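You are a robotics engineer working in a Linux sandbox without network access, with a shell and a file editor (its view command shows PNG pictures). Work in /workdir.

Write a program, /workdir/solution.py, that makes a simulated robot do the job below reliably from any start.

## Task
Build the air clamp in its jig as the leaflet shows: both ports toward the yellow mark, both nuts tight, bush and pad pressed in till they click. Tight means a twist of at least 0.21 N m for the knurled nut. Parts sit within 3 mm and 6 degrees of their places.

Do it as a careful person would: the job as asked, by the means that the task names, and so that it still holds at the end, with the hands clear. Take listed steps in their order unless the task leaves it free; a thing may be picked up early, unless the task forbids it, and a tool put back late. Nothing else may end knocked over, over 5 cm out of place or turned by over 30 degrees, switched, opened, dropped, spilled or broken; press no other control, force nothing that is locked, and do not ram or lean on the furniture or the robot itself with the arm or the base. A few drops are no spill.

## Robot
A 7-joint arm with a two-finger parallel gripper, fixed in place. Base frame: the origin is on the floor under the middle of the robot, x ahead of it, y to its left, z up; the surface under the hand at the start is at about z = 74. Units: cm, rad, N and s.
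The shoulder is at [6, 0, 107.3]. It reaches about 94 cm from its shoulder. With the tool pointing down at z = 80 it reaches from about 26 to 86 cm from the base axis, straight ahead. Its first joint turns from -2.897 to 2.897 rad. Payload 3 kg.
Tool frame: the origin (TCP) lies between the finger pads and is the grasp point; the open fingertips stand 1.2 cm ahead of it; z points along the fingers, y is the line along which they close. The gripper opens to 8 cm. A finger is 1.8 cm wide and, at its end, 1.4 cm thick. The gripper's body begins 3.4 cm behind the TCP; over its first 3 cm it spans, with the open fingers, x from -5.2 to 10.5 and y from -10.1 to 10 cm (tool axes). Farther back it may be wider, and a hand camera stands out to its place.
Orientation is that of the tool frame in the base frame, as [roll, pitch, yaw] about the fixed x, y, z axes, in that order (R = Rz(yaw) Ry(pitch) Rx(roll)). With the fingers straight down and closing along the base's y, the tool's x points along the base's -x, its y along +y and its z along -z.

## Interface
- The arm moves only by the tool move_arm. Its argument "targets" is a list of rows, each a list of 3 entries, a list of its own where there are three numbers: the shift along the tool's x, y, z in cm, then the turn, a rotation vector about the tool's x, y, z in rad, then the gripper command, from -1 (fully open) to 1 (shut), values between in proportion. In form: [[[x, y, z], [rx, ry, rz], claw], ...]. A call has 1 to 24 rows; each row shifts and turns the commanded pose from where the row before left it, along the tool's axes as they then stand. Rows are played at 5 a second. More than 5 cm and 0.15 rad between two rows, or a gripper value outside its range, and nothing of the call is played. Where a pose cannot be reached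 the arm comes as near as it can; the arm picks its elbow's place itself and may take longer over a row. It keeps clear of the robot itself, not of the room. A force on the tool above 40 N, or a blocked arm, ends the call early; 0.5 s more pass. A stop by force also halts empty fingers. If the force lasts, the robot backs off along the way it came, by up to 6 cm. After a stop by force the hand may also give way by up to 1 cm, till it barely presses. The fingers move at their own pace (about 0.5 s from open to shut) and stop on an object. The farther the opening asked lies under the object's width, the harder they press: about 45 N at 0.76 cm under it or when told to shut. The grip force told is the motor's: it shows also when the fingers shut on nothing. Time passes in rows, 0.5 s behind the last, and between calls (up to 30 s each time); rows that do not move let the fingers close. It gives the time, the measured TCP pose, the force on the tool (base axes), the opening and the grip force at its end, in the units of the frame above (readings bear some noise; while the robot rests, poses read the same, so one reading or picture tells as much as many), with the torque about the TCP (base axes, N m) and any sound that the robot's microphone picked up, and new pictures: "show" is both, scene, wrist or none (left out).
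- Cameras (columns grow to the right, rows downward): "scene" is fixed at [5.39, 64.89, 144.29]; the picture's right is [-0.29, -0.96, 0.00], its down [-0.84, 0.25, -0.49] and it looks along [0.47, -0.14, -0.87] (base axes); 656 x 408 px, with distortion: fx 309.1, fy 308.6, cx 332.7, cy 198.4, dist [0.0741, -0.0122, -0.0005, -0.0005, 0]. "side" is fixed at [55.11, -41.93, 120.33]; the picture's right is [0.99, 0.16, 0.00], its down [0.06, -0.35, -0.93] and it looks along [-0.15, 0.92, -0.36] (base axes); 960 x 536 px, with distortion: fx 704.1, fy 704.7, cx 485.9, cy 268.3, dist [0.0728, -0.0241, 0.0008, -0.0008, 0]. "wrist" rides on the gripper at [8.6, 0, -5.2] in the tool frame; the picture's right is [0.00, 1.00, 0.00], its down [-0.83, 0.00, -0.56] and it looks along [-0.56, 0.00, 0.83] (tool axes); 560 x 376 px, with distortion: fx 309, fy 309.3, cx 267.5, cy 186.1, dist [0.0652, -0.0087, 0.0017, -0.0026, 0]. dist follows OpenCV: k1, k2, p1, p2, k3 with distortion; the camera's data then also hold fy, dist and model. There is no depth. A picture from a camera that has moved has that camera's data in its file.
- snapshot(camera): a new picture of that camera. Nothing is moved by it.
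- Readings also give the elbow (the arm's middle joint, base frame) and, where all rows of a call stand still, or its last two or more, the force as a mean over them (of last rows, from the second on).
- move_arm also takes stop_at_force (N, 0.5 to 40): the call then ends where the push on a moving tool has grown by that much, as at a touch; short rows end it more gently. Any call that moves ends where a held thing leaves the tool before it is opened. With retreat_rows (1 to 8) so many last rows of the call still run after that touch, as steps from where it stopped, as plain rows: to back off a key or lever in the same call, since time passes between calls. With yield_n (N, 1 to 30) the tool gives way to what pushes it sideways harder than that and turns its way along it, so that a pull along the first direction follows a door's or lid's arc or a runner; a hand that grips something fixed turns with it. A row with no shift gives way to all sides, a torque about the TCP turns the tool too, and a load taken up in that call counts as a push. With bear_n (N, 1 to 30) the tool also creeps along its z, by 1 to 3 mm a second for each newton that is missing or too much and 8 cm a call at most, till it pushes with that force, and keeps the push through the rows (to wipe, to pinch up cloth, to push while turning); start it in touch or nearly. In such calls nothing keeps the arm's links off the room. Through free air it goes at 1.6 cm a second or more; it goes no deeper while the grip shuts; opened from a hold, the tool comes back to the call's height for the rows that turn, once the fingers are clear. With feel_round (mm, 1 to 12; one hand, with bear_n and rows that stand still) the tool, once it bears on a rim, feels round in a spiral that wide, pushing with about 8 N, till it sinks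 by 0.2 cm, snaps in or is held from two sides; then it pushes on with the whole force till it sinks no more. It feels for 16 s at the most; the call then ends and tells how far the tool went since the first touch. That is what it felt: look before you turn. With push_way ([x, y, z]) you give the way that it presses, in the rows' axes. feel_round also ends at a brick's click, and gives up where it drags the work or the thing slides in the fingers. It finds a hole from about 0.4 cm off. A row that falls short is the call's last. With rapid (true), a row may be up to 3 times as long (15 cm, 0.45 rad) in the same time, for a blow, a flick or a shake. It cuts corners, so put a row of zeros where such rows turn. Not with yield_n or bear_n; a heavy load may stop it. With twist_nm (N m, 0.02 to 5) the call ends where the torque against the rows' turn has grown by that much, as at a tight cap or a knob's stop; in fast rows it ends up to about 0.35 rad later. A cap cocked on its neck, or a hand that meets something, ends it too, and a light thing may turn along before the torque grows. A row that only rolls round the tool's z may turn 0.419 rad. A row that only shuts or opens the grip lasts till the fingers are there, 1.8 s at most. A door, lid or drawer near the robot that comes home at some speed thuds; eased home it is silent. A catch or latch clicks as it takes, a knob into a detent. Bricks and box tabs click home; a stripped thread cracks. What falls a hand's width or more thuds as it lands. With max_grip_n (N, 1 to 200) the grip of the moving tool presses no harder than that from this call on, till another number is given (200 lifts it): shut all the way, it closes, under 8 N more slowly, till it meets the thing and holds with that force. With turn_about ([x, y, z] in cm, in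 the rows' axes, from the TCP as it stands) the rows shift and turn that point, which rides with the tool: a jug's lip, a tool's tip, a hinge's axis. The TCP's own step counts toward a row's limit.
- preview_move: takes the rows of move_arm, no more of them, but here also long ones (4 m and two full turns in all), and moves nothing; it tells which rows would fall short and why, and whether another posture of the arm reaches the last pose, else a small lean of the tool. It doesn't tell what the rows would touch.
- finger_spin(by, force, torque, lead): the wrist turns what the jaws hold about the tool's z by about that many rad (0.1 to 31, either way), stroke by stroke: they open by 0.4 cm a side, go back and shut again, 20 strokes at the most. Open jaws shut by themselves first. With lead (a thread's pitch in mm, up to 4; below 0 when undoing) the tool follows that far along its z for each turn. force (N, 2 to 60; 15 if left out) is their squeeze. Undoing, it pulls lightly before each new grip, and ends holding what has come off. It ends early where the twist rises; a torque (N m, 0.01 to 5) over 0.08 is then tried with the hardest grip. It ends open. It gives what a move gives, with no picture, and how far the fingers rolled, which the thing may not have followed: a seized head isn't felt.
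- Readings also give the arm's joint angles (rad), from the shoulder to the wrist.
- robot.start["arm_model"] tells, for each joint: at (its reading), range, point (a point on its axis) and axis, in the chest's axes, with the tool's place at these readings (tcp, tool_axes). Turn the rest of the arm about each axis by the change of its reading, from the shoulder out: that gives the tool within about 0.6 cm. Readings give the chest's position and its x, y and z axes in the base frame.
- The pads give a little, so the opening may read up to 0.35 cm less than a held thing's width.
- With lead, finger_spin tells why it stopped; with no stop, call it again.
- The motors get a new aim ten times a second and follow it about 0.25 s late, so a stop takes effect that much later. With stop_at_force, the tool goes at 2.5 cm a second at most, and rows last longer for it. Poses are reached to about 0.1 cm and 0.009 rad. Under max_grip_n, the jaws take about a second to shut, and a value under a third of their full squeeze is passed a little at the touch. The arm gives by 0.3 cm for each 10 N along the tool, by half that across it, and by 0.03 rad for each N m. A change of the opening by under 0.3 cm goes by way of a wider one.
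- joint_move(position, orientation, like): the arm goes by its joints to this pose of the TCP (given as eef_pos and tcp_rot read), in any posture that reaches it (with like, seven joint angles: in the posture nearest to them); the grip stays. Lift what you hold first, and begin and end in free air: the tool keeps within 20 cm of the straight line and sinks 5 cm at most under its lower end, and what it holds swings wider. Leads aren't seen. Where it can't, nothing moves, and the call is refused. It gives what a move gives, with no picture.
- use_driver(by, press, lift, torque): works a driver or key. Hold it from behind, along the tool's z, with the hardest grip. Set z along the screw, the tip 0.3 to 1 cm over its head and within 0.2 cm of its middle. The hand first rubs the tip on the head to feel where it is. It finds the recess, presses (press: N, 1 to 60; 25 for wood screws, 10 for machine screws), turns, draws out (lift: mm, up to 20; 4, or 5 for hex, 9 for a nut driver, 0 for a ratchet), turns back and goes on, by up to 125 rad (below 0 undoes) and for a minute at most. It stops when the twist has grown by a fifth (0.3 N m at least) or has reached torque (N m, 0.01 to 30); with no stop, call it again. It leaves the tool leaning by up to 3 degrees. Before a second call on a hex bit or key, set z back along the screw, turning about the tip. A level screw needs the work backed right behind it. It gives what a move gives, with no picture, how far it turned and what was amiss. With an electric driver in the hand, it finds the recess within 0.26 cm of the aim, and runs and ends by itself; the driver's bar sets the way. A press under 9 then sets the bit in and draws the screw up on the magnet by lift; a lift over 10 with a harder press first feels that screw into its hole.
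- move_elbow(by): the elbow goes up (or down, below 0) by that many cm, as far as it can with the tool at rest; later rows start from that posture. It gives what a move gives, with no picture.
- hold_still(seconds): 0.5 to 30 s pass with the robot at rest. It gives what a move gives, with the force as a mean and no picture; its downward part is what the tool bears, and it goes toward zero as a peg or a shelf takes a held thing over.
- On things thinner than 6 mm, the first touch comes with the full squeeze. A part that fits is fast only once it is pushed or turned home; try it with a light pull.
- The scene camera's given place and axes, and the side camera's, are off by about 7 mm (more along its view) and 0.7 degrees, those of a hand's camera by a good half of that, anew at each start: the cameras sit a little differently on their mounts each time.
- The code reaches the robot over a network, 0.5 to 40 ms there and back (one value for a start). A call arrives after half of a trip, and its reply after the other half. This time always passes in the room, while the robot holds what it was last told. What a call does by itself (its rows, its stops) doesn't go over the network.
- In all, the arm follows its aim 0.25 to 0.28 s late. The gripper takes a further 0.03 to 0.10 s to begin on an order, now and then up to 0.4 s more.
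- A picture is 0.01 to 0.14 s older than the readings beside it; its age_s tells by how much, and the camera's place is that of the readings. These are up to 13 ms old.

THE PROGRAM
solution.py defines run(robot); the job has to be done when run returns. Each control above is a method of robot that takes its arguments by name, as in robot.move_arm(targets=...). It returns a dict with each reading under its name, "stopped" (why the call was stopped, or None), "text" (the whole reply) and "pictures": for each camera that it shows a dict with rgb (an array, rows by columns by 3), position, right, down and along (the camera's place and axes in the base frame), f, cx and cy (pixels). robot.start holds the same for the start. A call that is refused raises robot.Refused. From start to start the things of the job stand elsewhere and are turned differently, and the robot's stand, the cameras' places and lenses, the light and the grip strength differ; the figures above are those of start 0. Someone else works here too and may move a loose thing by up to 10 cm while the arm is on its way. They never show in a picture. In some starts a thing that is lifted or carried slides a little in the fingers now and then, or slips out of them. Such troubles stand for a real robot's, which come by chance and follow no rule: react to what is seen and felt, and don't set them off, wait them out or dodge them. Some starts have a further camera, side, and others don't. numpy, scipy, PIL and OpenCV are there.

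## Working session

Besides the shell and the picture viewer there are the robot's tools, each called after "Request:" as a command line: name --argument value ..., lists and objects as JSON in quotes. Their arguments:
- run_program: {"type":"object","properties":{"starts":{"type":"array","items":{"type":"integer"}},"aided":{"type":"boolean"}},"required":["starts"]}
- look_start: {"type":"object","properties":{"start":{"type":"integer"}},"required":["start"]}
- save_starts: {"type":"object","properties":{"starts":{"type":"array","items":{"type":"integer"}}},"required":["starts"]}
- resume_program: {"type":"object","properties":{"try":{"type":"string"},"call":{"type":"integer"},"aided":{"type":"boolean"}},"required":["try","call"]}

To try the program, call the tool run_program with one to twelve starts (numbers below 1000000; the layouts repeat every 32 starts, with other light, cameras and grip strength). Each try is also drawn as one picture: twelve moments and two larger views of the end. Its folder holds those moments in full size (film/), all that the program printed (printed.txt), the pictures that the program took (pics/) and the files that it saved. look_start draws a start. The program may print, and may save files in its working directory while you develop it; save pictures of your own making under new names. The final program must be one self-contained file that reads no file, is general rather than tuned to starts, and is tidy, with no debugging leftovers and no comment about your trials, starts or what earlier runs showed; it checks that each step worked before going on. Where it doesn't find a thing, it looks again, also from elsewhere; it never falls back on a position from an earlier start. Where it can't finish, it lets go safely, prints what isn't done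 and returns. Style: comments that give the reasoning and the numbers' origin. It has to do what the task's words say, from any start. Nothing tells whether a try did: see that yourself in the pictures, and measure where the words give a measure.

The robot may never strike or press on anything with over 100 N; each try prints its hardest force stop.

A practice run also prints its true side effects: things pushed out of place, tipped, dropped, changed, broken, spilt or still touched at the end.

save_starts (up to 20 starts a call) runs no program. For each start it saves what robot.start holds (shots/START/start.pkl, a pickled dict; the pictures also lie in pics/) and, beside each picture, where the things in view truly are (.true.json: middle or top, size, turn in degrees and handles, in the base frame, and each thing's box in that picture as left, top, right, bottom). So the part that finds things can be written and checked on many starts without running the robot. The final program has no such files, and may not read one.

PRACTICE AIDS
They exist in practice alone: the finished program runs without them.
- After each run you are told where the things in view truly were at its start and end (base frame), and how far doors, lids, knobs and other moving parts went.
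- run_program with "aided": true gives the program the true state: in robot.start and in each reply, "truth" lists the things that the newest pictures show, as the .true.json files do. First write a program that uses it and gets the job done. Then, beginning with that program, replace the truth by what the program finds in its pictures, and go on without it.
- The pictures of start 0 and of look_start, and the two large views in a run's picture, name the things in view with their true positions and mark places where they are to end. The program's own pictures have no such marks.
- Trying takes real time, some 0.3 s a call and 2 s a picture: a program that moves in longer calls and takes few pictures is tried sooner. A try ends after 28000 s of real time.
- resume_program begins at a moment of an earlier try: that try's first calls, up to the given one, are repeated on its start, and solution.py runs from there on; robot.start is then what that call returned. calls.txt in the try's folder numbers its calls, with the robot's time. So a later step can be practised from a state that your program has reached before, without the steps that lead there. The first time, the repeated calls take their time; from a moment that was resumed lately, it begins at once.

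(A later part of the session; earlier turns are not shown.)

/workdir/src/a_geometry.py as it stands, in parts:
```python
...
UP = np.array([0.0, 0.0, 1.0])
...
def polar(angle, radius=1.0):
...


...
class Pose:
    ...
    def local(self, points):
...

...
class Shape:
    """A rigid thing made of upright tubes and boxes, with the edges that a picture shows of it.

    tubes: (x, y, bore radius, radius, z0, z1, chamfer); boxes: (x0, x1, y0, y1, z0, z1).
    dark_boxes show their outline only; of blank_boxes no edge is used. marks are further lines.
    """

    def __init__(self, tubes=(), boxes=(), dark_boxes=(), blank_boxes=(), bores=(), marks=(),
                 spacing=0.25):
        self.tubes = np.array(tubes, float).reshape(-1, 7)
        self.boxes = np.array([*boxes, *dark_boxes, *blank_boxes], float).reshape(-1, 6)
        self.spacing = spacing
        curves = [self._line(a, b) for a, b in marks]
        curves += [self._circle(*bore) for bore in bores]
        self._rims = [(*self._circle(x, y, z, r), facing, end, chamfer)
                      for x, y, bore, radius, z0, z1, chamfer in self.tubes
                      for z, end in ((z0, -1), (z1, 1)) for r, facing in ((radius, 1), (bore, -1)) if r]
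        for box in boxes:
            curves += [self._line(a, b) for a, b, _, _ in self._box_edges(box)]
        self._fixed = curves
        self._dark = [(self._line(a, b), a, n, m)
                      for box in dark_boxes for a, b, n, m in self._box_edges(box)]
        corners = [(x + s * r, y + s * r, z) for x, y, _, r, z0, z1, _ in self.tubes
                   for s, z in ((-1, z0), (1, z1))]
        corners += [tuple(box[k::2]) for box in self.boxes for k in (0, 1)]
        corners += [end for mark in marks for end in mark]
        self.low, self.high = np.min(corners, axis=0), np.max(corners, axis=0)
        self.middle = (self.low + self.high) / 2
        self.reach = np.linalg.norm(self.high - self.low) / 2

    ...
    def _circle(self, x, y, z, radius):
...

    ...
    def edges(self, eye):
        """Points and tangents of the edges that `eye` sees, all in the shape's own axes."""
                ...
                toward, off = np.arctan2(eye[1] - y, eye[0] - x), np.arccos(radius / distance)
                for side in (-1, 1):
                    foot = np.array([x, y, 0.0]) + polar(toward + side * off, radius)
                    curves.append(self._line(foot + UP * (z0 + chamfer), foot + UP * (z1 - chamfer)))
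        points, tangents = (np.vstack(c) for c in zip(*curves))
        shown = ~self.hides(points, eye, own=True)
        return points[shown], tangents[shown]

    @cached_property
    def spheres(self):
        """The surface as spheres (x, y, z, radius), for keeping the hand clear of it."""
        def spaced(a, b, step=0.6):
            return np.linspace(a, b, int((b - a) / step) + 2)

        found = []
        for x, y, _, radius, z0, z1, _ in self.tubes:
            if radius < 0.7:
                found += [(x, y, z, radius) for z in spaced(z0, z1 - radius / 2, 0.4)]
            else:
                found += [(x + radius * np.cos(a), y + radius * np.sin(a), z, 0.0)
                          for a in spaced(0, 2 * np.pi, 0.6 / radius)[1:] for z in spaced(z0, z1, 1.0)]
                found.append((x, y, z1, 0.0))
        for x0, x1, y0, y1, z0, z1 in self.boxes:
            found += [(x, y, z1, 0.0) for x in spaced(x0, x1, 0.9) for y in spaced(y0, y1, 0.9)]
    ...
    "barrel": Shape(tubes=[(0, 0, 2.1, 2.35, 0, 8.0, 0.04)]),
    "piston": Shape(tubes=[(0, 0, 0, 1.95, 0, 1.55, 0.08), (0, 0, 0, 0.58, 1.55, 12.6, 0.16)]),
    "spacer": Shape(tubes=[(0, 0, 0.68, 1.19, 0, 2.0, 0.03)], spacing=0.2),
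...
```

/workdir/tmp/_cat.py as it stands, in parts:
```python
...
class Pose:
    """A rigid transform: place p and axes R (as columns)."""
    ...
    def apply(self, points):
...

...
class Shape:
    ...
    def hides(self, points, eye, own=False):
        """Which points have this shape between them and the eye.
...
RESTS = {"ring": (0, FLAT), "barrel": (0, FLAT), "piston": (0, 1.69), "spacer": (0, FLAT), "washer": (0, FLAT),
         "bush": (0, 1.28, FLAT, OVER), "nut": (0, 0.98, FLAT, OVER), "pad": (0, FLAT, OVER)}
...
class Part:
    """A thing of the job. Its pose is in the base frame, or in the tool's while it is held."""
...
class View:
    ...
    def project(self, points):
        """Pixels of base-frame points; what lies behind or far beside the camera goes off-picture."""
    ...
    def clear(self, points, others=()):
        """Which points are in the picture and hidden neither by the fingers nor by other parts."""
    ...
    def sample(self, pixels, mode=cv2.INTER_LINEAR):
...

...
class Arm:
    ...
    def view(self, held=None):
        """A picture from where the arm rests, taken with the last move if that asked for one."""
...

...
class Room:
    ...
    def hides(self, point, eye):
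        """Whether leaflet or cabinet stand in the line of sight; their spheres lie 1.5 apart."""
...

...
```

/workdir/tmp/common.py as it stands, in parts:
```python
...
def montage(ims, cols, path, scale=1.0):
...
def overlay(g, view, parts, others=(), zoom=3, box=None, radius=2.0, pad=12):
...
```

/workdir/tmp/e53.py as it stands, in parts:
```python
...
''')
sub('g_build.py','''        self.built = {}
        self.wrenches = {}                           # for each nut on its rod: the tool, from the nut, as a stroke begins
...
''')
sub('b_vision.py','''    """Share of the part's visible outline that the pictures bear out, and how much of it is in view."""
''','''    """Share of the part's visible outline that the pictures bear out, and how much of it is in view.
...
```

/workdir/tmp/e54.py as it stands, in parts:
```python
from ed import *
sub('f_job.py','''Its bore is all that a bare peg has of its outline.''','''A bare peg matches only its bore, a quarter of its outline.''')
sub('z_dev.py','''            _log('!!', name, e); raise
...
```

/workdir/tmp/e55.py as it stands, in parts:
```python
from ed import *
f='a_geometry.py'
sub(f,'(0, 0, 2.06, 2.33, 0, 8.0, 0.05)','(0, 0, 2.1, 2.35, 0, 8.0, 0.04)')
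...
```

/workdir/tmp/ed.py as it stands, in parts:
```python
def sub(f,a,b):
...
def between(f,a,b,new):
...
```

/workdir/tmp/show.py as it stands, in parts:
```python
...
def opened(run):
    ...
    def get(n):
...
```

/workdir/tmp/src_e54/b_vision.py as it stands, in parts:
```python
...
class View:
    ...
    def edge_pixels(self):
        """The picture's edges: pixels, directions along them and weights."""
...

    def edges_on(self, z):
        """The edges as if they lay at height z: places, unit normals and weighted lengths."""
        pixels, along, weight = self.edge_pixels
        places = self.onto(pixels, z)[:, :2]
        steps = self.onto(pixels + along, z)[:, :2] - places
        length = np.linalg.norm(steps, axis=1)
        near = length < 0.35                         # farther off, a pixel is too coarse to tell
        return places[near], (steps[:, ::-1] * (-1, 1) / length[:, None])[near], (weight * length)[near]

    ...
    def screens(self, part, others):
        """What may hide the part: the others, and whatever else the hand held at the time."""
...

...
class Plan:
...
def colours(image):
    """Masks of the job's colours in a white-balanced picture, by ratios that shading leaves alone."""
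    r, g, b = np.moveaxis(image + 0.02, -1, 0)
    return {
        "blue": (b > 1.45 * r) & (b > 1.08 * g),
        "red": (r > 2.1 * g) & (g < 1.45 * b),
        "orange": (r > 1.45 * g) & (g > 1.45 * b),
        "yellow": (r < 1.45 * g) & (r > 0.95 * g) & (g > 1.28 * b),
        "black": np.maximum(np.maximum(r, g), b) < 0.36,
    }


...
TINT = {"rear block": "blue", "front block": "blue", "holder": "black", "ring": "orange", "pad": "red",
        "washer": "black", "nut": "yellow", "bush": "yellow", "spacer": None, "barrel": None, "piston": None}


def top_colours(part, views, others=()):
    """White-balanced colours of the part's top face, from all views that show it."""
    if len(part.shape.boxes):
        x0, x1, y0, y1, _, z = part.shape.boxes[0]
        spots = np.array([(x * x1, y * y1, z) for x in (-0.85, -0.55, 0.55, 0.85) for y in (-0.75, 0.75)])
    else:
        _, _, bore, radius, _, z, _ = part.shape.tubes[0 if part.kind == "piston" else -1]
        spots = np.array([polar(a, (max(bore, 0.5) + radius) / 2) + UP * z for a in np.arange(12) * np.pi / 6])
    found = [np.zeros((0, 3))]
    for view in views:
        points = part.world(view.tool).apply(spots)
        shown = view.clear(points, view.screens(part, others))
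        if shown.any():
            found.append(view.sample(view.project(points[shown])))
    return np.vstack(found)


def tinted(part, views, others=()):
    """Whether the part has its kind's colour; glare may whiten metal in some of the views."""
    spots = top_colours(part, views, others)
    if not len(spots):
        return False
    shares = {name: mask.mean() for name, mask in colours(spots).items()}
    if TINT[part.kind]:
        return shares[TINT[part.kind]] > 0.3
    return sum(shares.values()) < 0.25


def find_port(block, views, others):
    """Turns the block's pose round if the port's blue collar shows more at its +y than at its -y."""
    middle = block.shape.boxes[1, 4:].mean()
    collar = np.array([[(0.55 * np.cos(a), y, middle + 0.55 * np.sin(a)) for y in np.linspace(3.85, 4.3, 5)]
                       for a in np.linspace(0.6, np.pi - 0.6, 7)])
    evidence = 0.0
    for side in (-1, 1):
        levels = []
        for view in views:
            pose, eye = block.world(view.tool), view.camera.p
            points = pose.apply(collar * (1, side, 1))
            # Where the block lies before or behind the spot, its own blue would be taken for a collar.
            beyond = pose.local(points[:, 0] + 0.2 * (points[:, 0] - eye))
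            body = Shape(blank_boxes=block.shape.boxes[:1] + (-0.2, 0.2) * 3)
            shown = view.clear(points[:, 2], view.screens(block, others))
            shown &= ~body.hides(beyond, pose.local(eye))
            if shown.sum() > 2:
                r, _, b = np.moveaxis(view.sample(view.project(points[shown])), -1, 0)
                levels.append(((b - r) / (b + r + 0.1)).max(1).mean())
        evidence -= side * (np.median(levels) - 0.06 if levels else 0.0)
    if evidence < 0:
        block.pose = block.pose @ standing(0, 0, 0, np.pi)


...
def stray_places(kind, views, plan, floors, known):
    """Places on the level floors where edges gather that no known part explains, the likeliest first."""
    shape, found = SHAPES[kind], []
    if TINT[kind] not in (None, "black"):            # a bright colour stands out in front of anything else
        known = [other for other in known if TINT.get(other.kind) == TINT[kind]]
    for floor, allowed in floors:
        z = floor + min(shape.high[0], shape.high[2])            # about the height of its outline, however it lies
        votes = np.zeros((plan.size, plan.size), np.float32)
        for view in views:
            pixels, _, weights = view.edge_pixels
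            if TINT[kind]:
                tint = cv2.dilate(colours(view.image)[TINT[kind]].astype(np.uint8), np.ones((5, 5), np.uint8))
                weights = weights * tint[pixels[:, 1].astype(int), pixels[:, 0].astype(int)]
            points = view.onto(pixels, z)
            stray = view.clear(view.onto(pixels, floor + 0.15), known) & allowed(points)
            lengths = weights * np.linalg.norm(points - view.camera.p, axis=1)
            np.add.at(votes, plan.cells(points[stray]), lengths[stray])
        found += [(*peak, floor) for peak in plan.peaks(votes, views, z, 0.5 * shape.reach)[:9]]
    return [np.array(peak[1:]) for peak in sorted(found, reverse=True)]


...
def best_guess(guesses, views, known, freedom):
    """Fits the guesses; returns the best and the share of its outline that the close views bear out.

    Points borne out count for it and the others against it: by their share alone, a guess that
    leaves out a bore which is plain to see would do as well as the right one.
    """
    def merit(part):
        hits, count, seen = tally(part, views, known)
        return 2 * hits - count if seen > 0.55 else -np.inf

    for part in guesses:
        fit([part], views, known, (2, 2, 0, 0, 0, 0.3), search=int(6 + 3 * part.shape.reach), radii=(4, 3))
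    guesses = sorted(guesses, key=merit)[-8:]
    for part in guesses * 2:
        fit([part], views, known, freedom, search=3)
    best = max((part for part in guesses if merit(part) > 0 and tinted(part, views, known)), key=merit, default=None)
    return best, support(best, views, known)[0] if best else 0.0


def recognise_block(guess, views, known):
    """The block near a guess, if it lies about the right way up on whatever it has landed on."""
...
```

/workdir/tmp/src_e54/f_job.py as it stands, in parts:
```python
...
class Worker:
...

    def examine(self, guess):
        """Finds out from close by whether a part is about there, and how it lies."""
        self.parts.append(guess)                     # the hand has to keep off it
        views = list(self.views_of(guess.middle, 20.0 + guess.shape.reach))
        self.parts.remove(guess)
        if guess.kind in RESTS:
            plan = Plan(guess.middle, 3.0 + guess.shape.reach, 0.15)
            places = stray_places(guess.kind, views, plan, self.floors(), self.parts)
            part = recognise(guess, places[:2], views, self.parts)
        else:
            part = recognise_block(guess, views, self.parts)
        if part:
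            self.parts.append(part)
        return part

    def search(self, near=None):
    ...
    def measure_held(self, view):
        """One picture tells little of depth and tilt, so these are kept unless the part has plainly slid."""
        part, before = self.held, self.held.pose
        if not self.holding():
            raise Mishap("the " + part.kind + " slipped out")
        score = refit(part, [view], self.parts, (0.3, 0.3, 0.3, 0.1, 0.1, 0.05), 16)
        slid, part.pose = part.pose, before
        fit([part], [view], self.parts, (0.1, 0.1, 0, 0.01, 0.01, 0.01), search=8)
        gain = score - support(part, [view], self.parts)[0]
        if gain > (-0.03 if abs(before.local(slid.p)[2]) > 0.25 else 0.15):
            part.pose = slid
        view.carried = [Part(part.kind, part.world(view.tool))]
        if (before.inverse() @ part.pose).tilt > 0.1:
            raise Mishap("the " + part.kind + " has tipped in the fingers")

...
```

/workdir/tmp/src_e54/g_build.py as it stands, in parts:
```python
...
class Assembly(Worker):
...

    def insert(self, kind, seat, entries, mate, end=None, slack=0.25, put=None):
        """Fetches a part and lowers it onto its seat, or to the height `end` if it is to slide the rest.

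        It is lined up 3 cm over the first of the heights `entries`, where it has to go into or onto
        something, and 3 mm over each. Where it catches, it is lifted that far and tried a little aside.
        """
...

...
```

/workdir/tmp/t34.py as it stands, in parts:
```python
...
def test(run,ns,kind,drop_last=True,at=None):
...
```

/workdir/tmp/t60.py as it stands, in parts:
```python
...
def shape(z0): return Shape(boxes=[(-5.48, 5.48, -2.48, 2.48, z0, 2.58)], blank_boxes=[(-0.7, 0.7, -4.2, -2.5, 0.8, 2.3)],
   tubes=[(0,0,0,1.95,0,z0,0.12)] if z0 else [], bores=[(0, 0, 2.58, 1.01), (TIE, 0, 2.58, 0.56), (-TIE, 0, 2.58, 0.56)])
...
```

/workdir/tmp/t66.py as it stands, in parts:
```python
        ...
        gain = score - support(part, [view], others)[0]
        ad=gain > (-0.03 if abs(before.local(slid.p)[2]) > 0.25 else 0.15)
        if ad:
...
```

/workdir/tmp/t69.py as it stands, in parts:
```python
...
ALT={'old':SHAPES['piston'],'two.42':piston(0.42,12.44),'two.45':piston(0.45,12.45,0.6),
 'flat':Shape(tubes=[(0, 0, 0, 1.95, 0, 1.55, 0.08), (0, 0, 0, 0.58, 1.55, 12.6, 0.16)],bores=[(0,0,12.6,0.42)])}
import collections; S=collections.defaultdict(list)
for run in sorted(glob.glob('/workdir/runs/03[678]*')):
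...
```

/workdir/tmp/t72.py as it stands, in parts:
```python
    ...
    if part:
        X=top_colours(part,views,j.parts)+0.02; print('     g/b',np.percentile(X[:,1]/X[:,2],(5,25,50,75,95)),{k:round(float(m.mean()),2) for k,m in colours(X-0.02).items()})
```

```bash
cd /workdir/tmp; cat > e56.py <<'E'
from ed import *
f='a_geometry.py'
sub(f,'''(0, 0, 0, 0.58, 1.55, 12.6, 0.16)]),''','''(0, 0, 0, 0.58, 1.55, 12.6, 0.16)],
                    bores=[(0, 0, 12.6, 0.42)]),''')
sub(f,'''dark_boxes show their outline only; of blank_boxes no edge is used. marks are further lines.''',
'''dark_boxes show their outline only; of blank_boxes no edge is used.
    circles (x, y, z, radius) and marks are further level edges.''')
s=open('/workdir/src/a_geometry.py').read().replace('bores=','circles=').replace('self._circle(*bore) for bore in bores','self._circle(*circle) for circle in circles')
open('/workdir/src/a_geometry.py','w').write(s)
f='b_vision.py'
sub(f,'''    r, g, b = np.moveaxis(image + 0.02, -1, 0)
    return {''','''    r, g, b = np.moveaxis(image + 0.02, -1, 0)
    yellowish = (r < 1.45 * g) & (r > 0.95 * g) & (g > 1.28 * b)
    return {''')
sub(f,'''        "yellow": (r < 1.45 * g) & (r > 0.95 * g) & (g > 1.28 * b),
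''','''        "yellow": yellowish & (g > 1.65 * b),        # green to blue is 2.1 for the mark and 1.4 for brass
        "brass": yellowish & (g <= 1.65 * b),
''')
sub(f,'"nut": "yellow", "bush": "yellow"','"nut": "brass", "bush": "brass"')
sub(f,'''            if TINT[kind]:
                tint = cv2.dilate(colours(view.image)[TINT[kind]].astype(np.uint8), np.ones((5, 5), np.uint8))
                weights = weights * tint[pixels[:, 1].astype(int), pixels[:, 0].astype(int)]
''','''            tints = view.edge_tints                  # the yellow mark and its lettering are no part
            weights = weights * ~tints["yellow"] * tints.get(TINT[kind], True)
''')
sub(f,'''    def edges_on(self, z):''','''    @cached_property
    def edge_tints(self):
        """For each colour, which of the edge pixels have it within two pixels."""
        u, v = self.edge_pixels[0].astype(int).T
        return {name: cv2.dilate(mask.astype(np.uint8), np.ones((5, 5), np.uint8))[v, u] > 0
                for name, mask in colours(self.image).items()}

    def edges_on(self, z):''')
sub(f,'''        _, _, bore, radius, _, z, _ = part.shape.tubes[0 if part.kind == "piston" else -1]
        spots = np.array([polar(a, (max(bore, 0.5) + radius) / 2) + UP * z for a in np.arange(12) * np.pi / 6])
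''','''        _, _, bore, radius, z0, z1, _ = part.shape.tubes[0 if part.kind == "piston" else -1]
        spots = np.array([polar(a, (max(bore, 0.5) + radius) / 2) + UP * z
                          for a in np.arange(12) * np.pi / 6 for z in (z1, (z0 + z1) / 2)])
''')
sub(f,'''def top_colours(part, views, others=()):
    """White-balanced colours of the part's top face, from all views that show it."""''','''def spot_colours(part, views, others=()):
    """White-balanced colours of spots on the part, from all views that show them."""''')
sub(f,'spots = top_colours(','spots = spot_colours(')
f='f_job.py'
sub(f,'''if gain > (-0.03 if abs(before.local(slid.p)[2]) > 0.25 else 0.15):''','''if gain > (0.15 if -0.18 < before.local(slid.p)[2] < 0.25 else -0.03):''')
sub('g_build.py','end=None, slack=0.25,','end=None, slack=0.3,')
E
python3 e56.py; grep -n "top_colours\|bores" ../src/*.py; sed -i 's/top_colours/spot_colours/' t72.py; sed -i 's/ad=gain > (-0.03 if abs(before.local(slid.p)\[2\]) > 0.25 else 0.15)/ad=gain > (0.15 if -0.18 < before.local(slid.p)[2] < 0.25 else -0.03)/; s/03\[67\]/03[678]/' t66.py
(python3 t72.py 0 > o_old.txt 2>&1 &); python3 t72.py 1 2>&1 | cut -c1-170; sleep 8; cut -c1-170 o_old.txt
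```

```text
038_start110 (118, 119, 120) places [[50.7, 42.2, 87.0], [44.0, 39.4, 74.0]] -> middle [50.47 41.88 88.43] tilt 1.57 floor 87.00 sup 0.57/0.79 options 12 best [(np.float6
     g/b [0.72 1.1  1.28 1.47 1.51] {'blue': 0.17, 'red': 0.0, 'orange': 0.0, 'yellow': 0.0, 'brass': 0.5, 'black': 0.17}
038_start110 (145, 146, 147) places [[51.8, 26.6, 74.0]] -> middle [51.48 26.55 75.44] tilt 1.57 floor 74.01 sup 0.75/1.00 options 5 best [(np.float64(0.31), (18, -0.88))
     g/b [1.3  1.42 1.48 1.51 1.78] {'blue': 0.0, 'red': 0.0, 'orange': 0.0, 'yellow': 0.08, 'brass': 0.89, 'black': 0.06}
031_start76 (124, 125, 126) places [[58.9, 39.8, 87.0], [53.9, 38.3, 74.0]] -> middle [57.71 39.6  87.88] tilt 0.00 floor 86.98 sup 0.91/0.77 options 49 best [(np.float64
     g/b [1.07 1.14 1.18 1.41 1.52] {'blue': 0.0, 'red': 0.0, 'orange': 0.0, 'yellow': 0.0, 'brass': 0.42, 'black': 0.0}
034_start83 (167, 168, 169) places [[58.3, 38.2, 77.0], [52.6, 37.7, 74.0]] ->  22.5s
034_start84 (80, 81, 82) places [[31.0, 53.3, 74.0]] -> middle [31.15 53.2  75.18] tilt 1.28 floor 73.99 sup 0.90/1.00 options 12 best [(np.float64(0.55), (18, 0.0)), (np
     g/b [1.2  1.37 1.4  1.42 1.65] {'blue': 0.0, 'red': 0.0, 'orange': 0.0, 'yellow': 0.06, 'brass': 0.85, 'black': 0.03}
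038_start110 (88, 89, 90) places [[50.4, 42.1, 87.0], [47.4, 35.9, 74.0]] ->  17.1s
038_start110 (124, 125, 126) places [[51.2, 42.1, 87.0], [43.8, 39.5, 74.0]] ->  17.2s
031_start73 (132, 133, 134) places [[33.9, 61.8, 74.0]] -> middle [33.97 61.78 75.44] tilt 1.57 floor 74.01 sup 0.86/1.00 options 8 best [(np.float64(0.55), (18, 0.0)), (
     g/b [1.17 1.32 1.39 1.43 1.77] {'blue': 0.0, 'red': 0.0, 'orange': 0.0, 'yellow': 0.08, 'brass': 0.74, 'black': 0.06}
031_start76 (131, 132, 133) places [[34.6, 49.8, 74.0]] -> middle [34.59 49.68 75.21] tilt 0.98 floor 73.99 sup 0.86/1.00 options 12 best [(np.float64(0.55), (18, 0.0)), 
     g/b [1.13 1.19 1.3  1.41 1.42] {'blue': 0.0, 'red': 0.0, 'orange': 0.0, 'yellow': 0.0, 'brass': 0.53, 'black': 0.0}
034_start84 (73, 74, 75) places [[31.4, 50.3, 74.0]] -> middle [31.49 50.41 75.14] tilt 3.14 floor 73.99 sup 0.82/1.00 options 135 best [(np.float64(0.55), (35, 0.0)), (n
     g/b [1.02 1.18 1.41 1.5  1.69] {'blue': 0.0, 'red': 0.0, 'orange': 0.0, 'yellow': 0.07, 'brass': 0.61, 'black': 0.06}
```

```bash
cd /workdir/tmp; cat > t70.py <<'E'
from t34 import *
ims=[]
for run,ns in (('038_start110',(118,119,120)),('031_start76',(124,125,126))):
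    j,part,views=test(run,ns,'nut')
    for v in views:
        c=v.project(part.middle); r=70; c=np.clip(c,r,(560-r,376-r))
        ims.append(overlay(g,v,[part],j.parts,zoom=200/r,box=tuple(np.r_[c-r,c+r].astype(int))))
montage(ims,3,'o.png')
E
python3 t70.py | cut -c1-150
```

```text
038_start110 (118, 119, 120) places [[50.7, 42.2, 87.0], [44.0, 39.4, 74.0]] -> middle [50.47 41.88 88.43] tilt 1.57 floor 87.00 sup 0.57/0.79 options
031_start76 (124, 125, 126) places [[58.9, 39.8, 87.0], [53.9, 38.3, 74.0]] -> middle [57.71 39.6  87.88] tilt 0.00 floor 86.98 sup 0.91/0.77 options 
```

View /workdir/tmp/o.png

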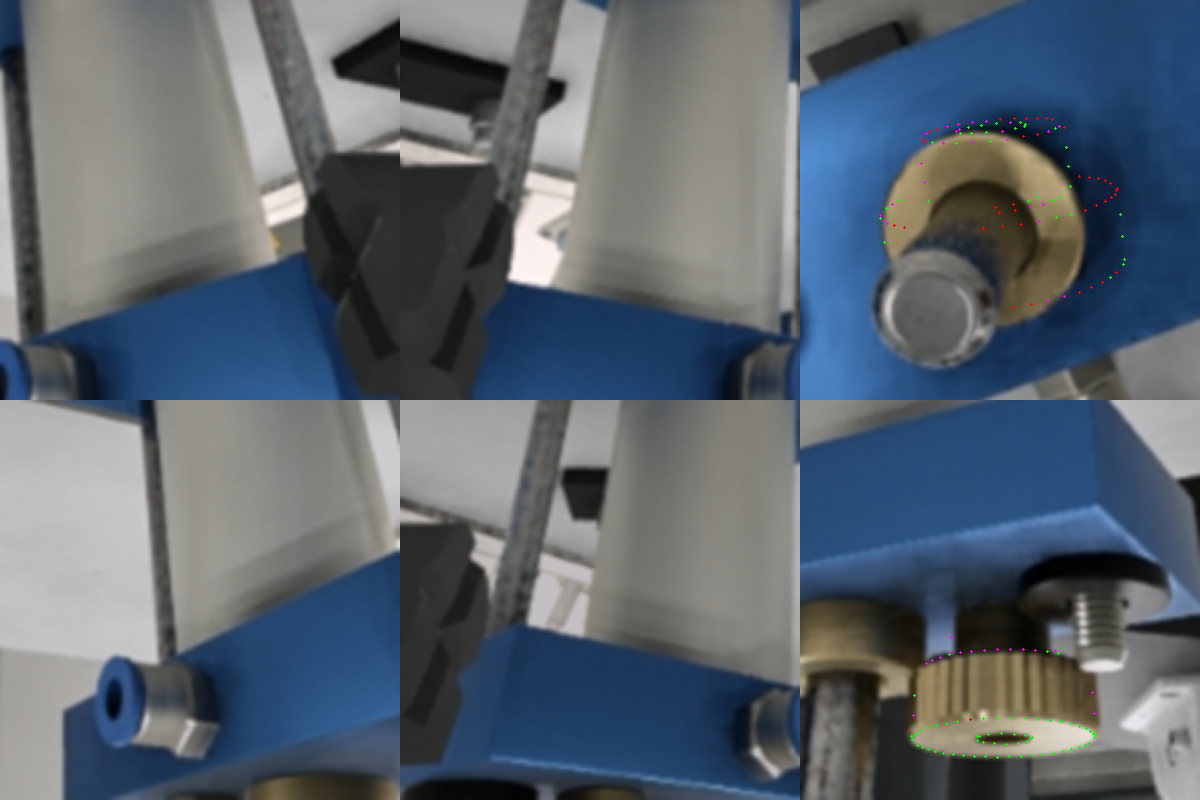

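```bash
cd /workdir/tmp; cat > t73.py <<'E'
from show import *
import os,collections
S=collections.defaultdict(list)
for run in sorted(glob.glob('/workdir/runs/03[678]*')):
    D,get=opened(os.path.basename(run))
    others=[Part(k,Pose(p,R)) for k,p,R,e in D['states'][0][2]['parts']]
    views=[get(n)[0] for n in range(1,13)]
    for p in others:
        if p.kind in RESTS and p.kind!='washer':
            X=spot_colours(p,views,others[:1])
            _, _, bore, radius, z0, z1, _ = p.shape.tubes[0 if p.kind == "piston" else -1]
            row=[]
            for zs in ((z1,),((z0+z1)/2,),(z1,(z0+z1)/2)):
                spots=p.pose.apply([polar(a, (max(bore, 0.5) + radius) / 2) + UP * z for a in np.arange(12) * np.pi / 6 for z in zs])
                X=np.vstack([v.sample(v.project(spots[s])) for v in views if (s:=v.clear(spots,others[:1])).any()])
                sh={k:m.mean() for k,m in colours(X).items()}
                row.append(sh[TINT[p.kind]] if TINT[p.kind] else sum(sh.values()))
            S[p.kind].append(row)
for k,v in S.items():
    v=np.array(v); print(k,'top/mid/both mean',v.mean(0),'min',v.min(0),'max',v.max(0))
E
python3 t73.py
```

```text
ring top/mid/both mean [0.98 0.99 0.98] min [0.75 0.86 0.81] max [1. 1. 1.]
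spacer top/mid/both mean [0.   0.01 0.01] min [0. 0. 0.] max [0.   0.06 0.03]
nut top/mid/both mean [0.93 0.9  0.91] min [0.42 0.39 0.4 ] max [1. 1. 1.]
bush top/mid/both mean [0.71 0.75 0.73] min [0.22 0.42 0.32] max [1.   0.98 0.99]
pad top/mid/both mean [0.98 0.99 0.98] min [0.82 0.85 0.84] max [1. 1. 1.]
piston top/mid/both mean [0.   0.01 0.  ] min [0. 0. 0.] max [0.08 0.11 0.1 ]
barrel top/mid/both mean [0. 0. 0.] min [0. 0. 0.] max [0.   0.04 0.02]
```

```bash
cd /workdir/tmp; cat > e57.py <<'E'
from ed import *
f='b_vision.py'
between(f,'def spot_colours(','def find_port(','''def spots_of(part):
    """Points that show the part's colour from any side: on a block's top, or deep in a round part's body."""
    if len(part.shape.boxes):
        _, x1, _, y1, _, z = part.shape.boxes[0]
        return part.pose.apply([(x * x1, y * y1, z) for x in (-0.85, -0.55, 0.55, 0.85) for y in (-0.75, 0.75)])
    _, _, bore, radius, z0, z1, _ = part.shape.tubes[0 if part.kind == "piston" else -1]
    ring = [polar(k * np.pi / 6, (max(bore, 0.5) + radius) / 2) for k in range(12)]
    return part.pose.apply(ring + UP * (z0 + z1) / 2)


def tinted(part, views, others=()):
    """Whether a part at rest has its kind's colour; glare may whiten metal in some of the views."""
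    spots = spots_of(part)
    found = [view.sample(view.project(spots[shown])) for view in views
             if (shown := view.clear(spots, view.screens(part, others))).any()]
    if not found:
        return False
    shares = {name: mask.mean() for name, mask in colours(np.vstack(found)).items()}
    if TINT[part.kind]:
        return shares[TINT[part.kind]] > 0.3
    return sum(shares.values()) < 0.25


def embedded(part, known):
    """Whether a guess runs through a known part: then it has been fitted to that part's edges."""
    spots = spots_of(part)
    return any(other.shape.hides(local := other.pose.local(spots), local + 0.001, own=True).any() for other in known)


''')
sub(f,'''    best = max((part for part in guesses if merit(part) > 0 and tinted(part, views, known)), key=merit, default=None)
''','''    likely = [part for part in guesses if merit(part) > 0 and tinted(part, views, known) and not embedded(part, known)]
    best = max(likely, key=merit, default=None)
''')
f='f_job.py'
sub(f,'''    def examine(self, guess):
''','''    def examine(self, guess, again=True):
''')
sub(f,'''            part = recognise_block(guess, views, self.parts)
        if part:
''','''            part = recognise_block(guess, views, self.parts)
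        if part and again and np.linalg.norm(part.middle - guess.middle) > 4.0 + guess.shape.reach:
            return self.examine(part, False)         # the views were aimed elsewhere and show it too poorly
        if part:
''')
E
python3 e57.py; grep -n "tinted(" ../src/*.py; sed -i '/g\/b/d; /^    if part:/d' t72.py
(python3 t72.py 0 > o_old.txt 2>&1 &); python3 t72.py 1 2>&1 | cut -c1-170; sleep 8; cut -c1-170 o_old.txt; (python3 t64.py /workdir/src > o_new.txt 2>&1 &) ; python3 t34.py | cut -c1-170; cat o_new.txt
```

```text
../src/b_vision.py:379:def tinted(part, views, others=()):
../src/b_vision.py:432:            if any(overlap(part, other) for other in known) or not tinted(part, near, known):
../src/b_vision.py:436:            if score > least and seen > 0.6 and tinted(part, near, known):
../src/b_vision.py:501:    likely = [part for part in guesses if merit(part) > 0 and tinted(part, views, known) and not embedded(part, known)]
../src/g_build.py:87:            score *= not TINT[part.kind] or tinted(part, views, self.parts)      # the seat has round edges too
038_start110 (118, 119, 120) places [[50.7, 42.2, 87.0], [44.0, 39.4, 74.0]] ->  17.1s
038_start110 (145, 146, 147) places [[51.8, 26.6, 74.0]] -> middle [51.48 26.55 75.44] tilt 1.57 floor 74.01 sup 0.75/1.00 options 5 best [(np.float64(0.31), (18, -0.88))
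031_start76 (124, 125, 126) places [[58.9, 39.8, 87.0], [53.9, 38.3, 74.0]] -> middle [57.71 39.6  87.88] tilt 0.00 floor 86.98 sup 0.91/0.77 options 49 best [(np.float64
034_start83 (167, 168, 169) places [[58.3, 38.2, 77.0], [52.6, 37.7, 74.0]] ->  22.0s
034_start84 (80, 81, 82) places [[31.0, 53.3, 74.0]] -> middle [31.15 53.2  75.18] tilt 1.28 floor 73.99 sup 0.90/1.00 options 12 best [(np.float64(0.55), (18, 0.0)), (np
038_start110 (88, 89, 90) places [[50.4, 42.1, 87.0], [47.4, 35.9, 74.0]] ->  16.1s
038_start110 (124, 125, 126) places [[51.2, 42.1, 87.0], [43.8, 39.5, 74.0]] ->  15.2s
031_start73 (132, 133, 134) places [[33.9, 61.8, 74.0]] -> middle [33.97 61.78 75.44] tilt 1.57 floor 74.01 sup 0.86/1.00 options 8 best [(np.float64(0.55), (18, 0.0)), (
031_start76 (131, 132, 133) places [[34.6, 49.8, 74.0]] -> middle [34.59 49.68 75.21] tilt 0.98 floor 73.99 sup 0.86/1.00 options 12 best [(np.float64(0.55), (18, 0.0)), 
034_start84 (73, 74, 75) places [[31.4, 50.3, 74.0]] -> middle [31.49 50.41 75.14] tilt 3.14 floor 73.99 sup 0.82/1.00 options 135 best [(np.float64(0.55), (35, 0.0)), (n
024_start48 (19, 20, 21) places [[59.3, 48.0, 74.8], [60.3, 43.8, 74.8]] -> middle [58.75 48.44 74.99] tilt 0.00 floor 74.79 sup 0.72/0.73 options 22 best [(np.float64(0.
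024_start52 (22, 23, 24) places [[58.2, 39.2, 75.0], [58.7, 41.9, 74.0]] -> middle [58.32 41.5  74.71] tilt 0.55 floor 73.94 sup 0.78/0.97 options 7 best [(np.float64(-0.
024_start58 (22, 23, 24) places [[51.9, 56.1, 74.0], [50.9, 55.4, 74.8]] -> middle [51.45 55.74 74.87] tilt 0.67 floor 74.00 sup 0.88/0.98 options 1 best [(np.float64(-1.
024_start44 (38, 39, 40) places [[53.6, 50.4, 75.0], [56.6, 52.9, 74.0]] -> middle [56.66 53.52 74.66] tilt 0.45 floor 73.98 sup 0.79/1.00 options 15 best [(np.float64(-0
024_start44 (22, 23, 24) places [[64.2, 60.3, 74.0], [63.8, 56.0, 74.8]] -> middle [64.19 60.36 74.2 ] tilt 0.00 floor 74.00 sup 0.92/1.00 options 3 best [(np.float64(0.2
026_start65 (23, 24, 25) places [[55.7, 36.1, 77.0], [55.5, 36.3, 75.0]] -> middle [55.45 36.32 78.07] tilt 0.39 floor 77.13 sup 0.93/0.97 options 0 best [] 12.8s
024_start52 (25, 26, 27) places [[40.5, 33.0, 74.0]] -> middle [40.41 33.27 75.15] tilt 1.57 floor 74.00 sup 0.56/0.87 options 22 best [(np.float64(-0.51), (18, -0.3)), (
026_start65 (32, 33, 34) places [[44.8, 52.8, 74.0], [54.1, 44.6, 74.0]] -> middle [46.84 53.62 76.37] tilt 1.57 floor 74.02 sup 0.87/1.00 options 8 best [(np.float64(0.4
```

View /workdir/tmp/o.png

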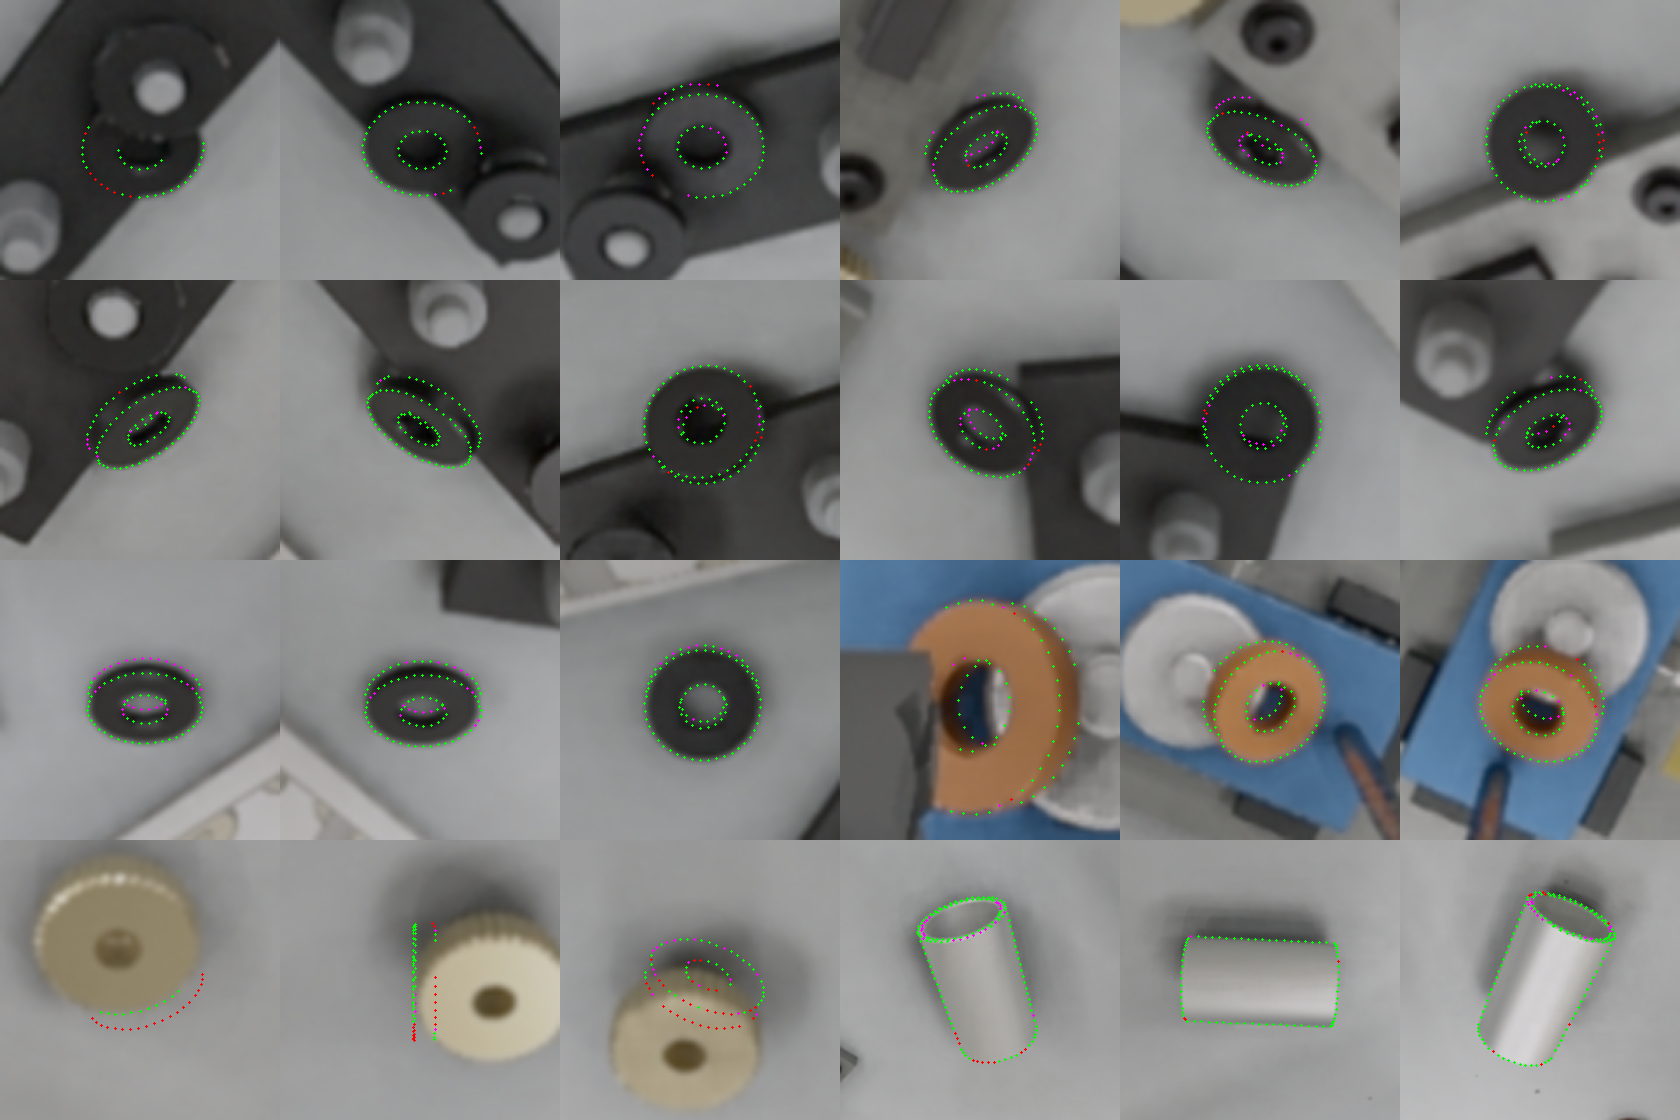

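```bash
cd /workdir/tmp; cat o_new.txt
```

```text
(no output)
```

```bash
cd /workdir; ls; ls src tmp | head -150; cat mk.sh; wc -l src/*
```

```text
mk.sh
pics
runs
shots
solution.py
src
start0
tmp
src:
a_geometry.py
b_vision.py
c_arm.py
d_room.py
e_plan.py
f_job.py
g_build.py
z_dev.py

tmp:
_cat.py
a.png
a.txt
b.png
b.txt
ba.py
c.png
chk.sh
common.py
dev_survey.py
dr.sh
e1.py
e2.py
e3.py
e30.py
e31.py
e32.py
e33.py
e34.py
e35.py
e36.py
e37.py
e38.py
e39.py
e4.py
e40.py
e41.py
e42.py
e43.py
e44.py
e45.py
e46.py
e47.py
e48.py
e49.py
e5.py
e50.py
e51.py
e52.py
e53.py
e54.py
e55.py
e56.py
e57.py
e6.py
e7.py
e8.py
e9.py
ed.py
final.py
fk.py
found32.pkl
found33.pkl
found34.pkl
found35.pkl
found36.pkl
found37.pkl
found38.pkl
found39.pkl
found40.pkl
found41.pkl
found42.pkl
found43.pkl
g.png
h1.py
he.npy
k1.py
leaf.png
lg.sh
m1.py
m10.py
m2.py
m3.py
m4.py
m5.py
m6.py
m7.py
m8.py
m9.py
mates.py
nut.sh
o.png
o1.png
o46.txt
o5a.txt
o5b.txt
o63a.txt
o_new.txt
o_old.txt
post.npy
postures.pkl
resume.py
retr.py
retr2.py
sc0.png
sc1.png
show.py
src_e40
src_e47
src_e50
src_e54
src_v015
src_v022
src_v026
t1.py
t10.py
t11.py
t2.py
t20.py
t21.py
t22.py
t23.py
t3.py
t30.py
t31.py
t32.py
t33.py
t34.py
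t35.py
t36.py
t37.py
t38.py
t39.py
t4.py
t40.py
t41.py
t42.py
t43.py
t44.py
t45.py
t46.py
t47.py
t48.py
t49.py
t49h.py
t5.py
t50.py
t51.py
t6.py
#!/bin/sh
# mk.sh [python line for the dev part]
cd /workdir && cat src/[a-g]_*.py > tmp/final.py && cat tmp/final.py src/z_dev.py | python3 -c "
import sys; print(sys.stdin.read().replace('#DEV#', sys.argv[1] if len(sys.argv) > 1 else ''), end='')" "$@" > solution.py && python3 -c "import solution" && python3 -m pyflakes tmp/final.py 2>/dev/null; true
   344 src/a_geometry.py
   529 src/b_vision.py
   196 src/c_arm.py
   137 src/d_room.py
   166 src/e_plan.py
   490 src/f_job.py
   326 src/g_build.py
   236 src/z_dev.py
  2424 total
```

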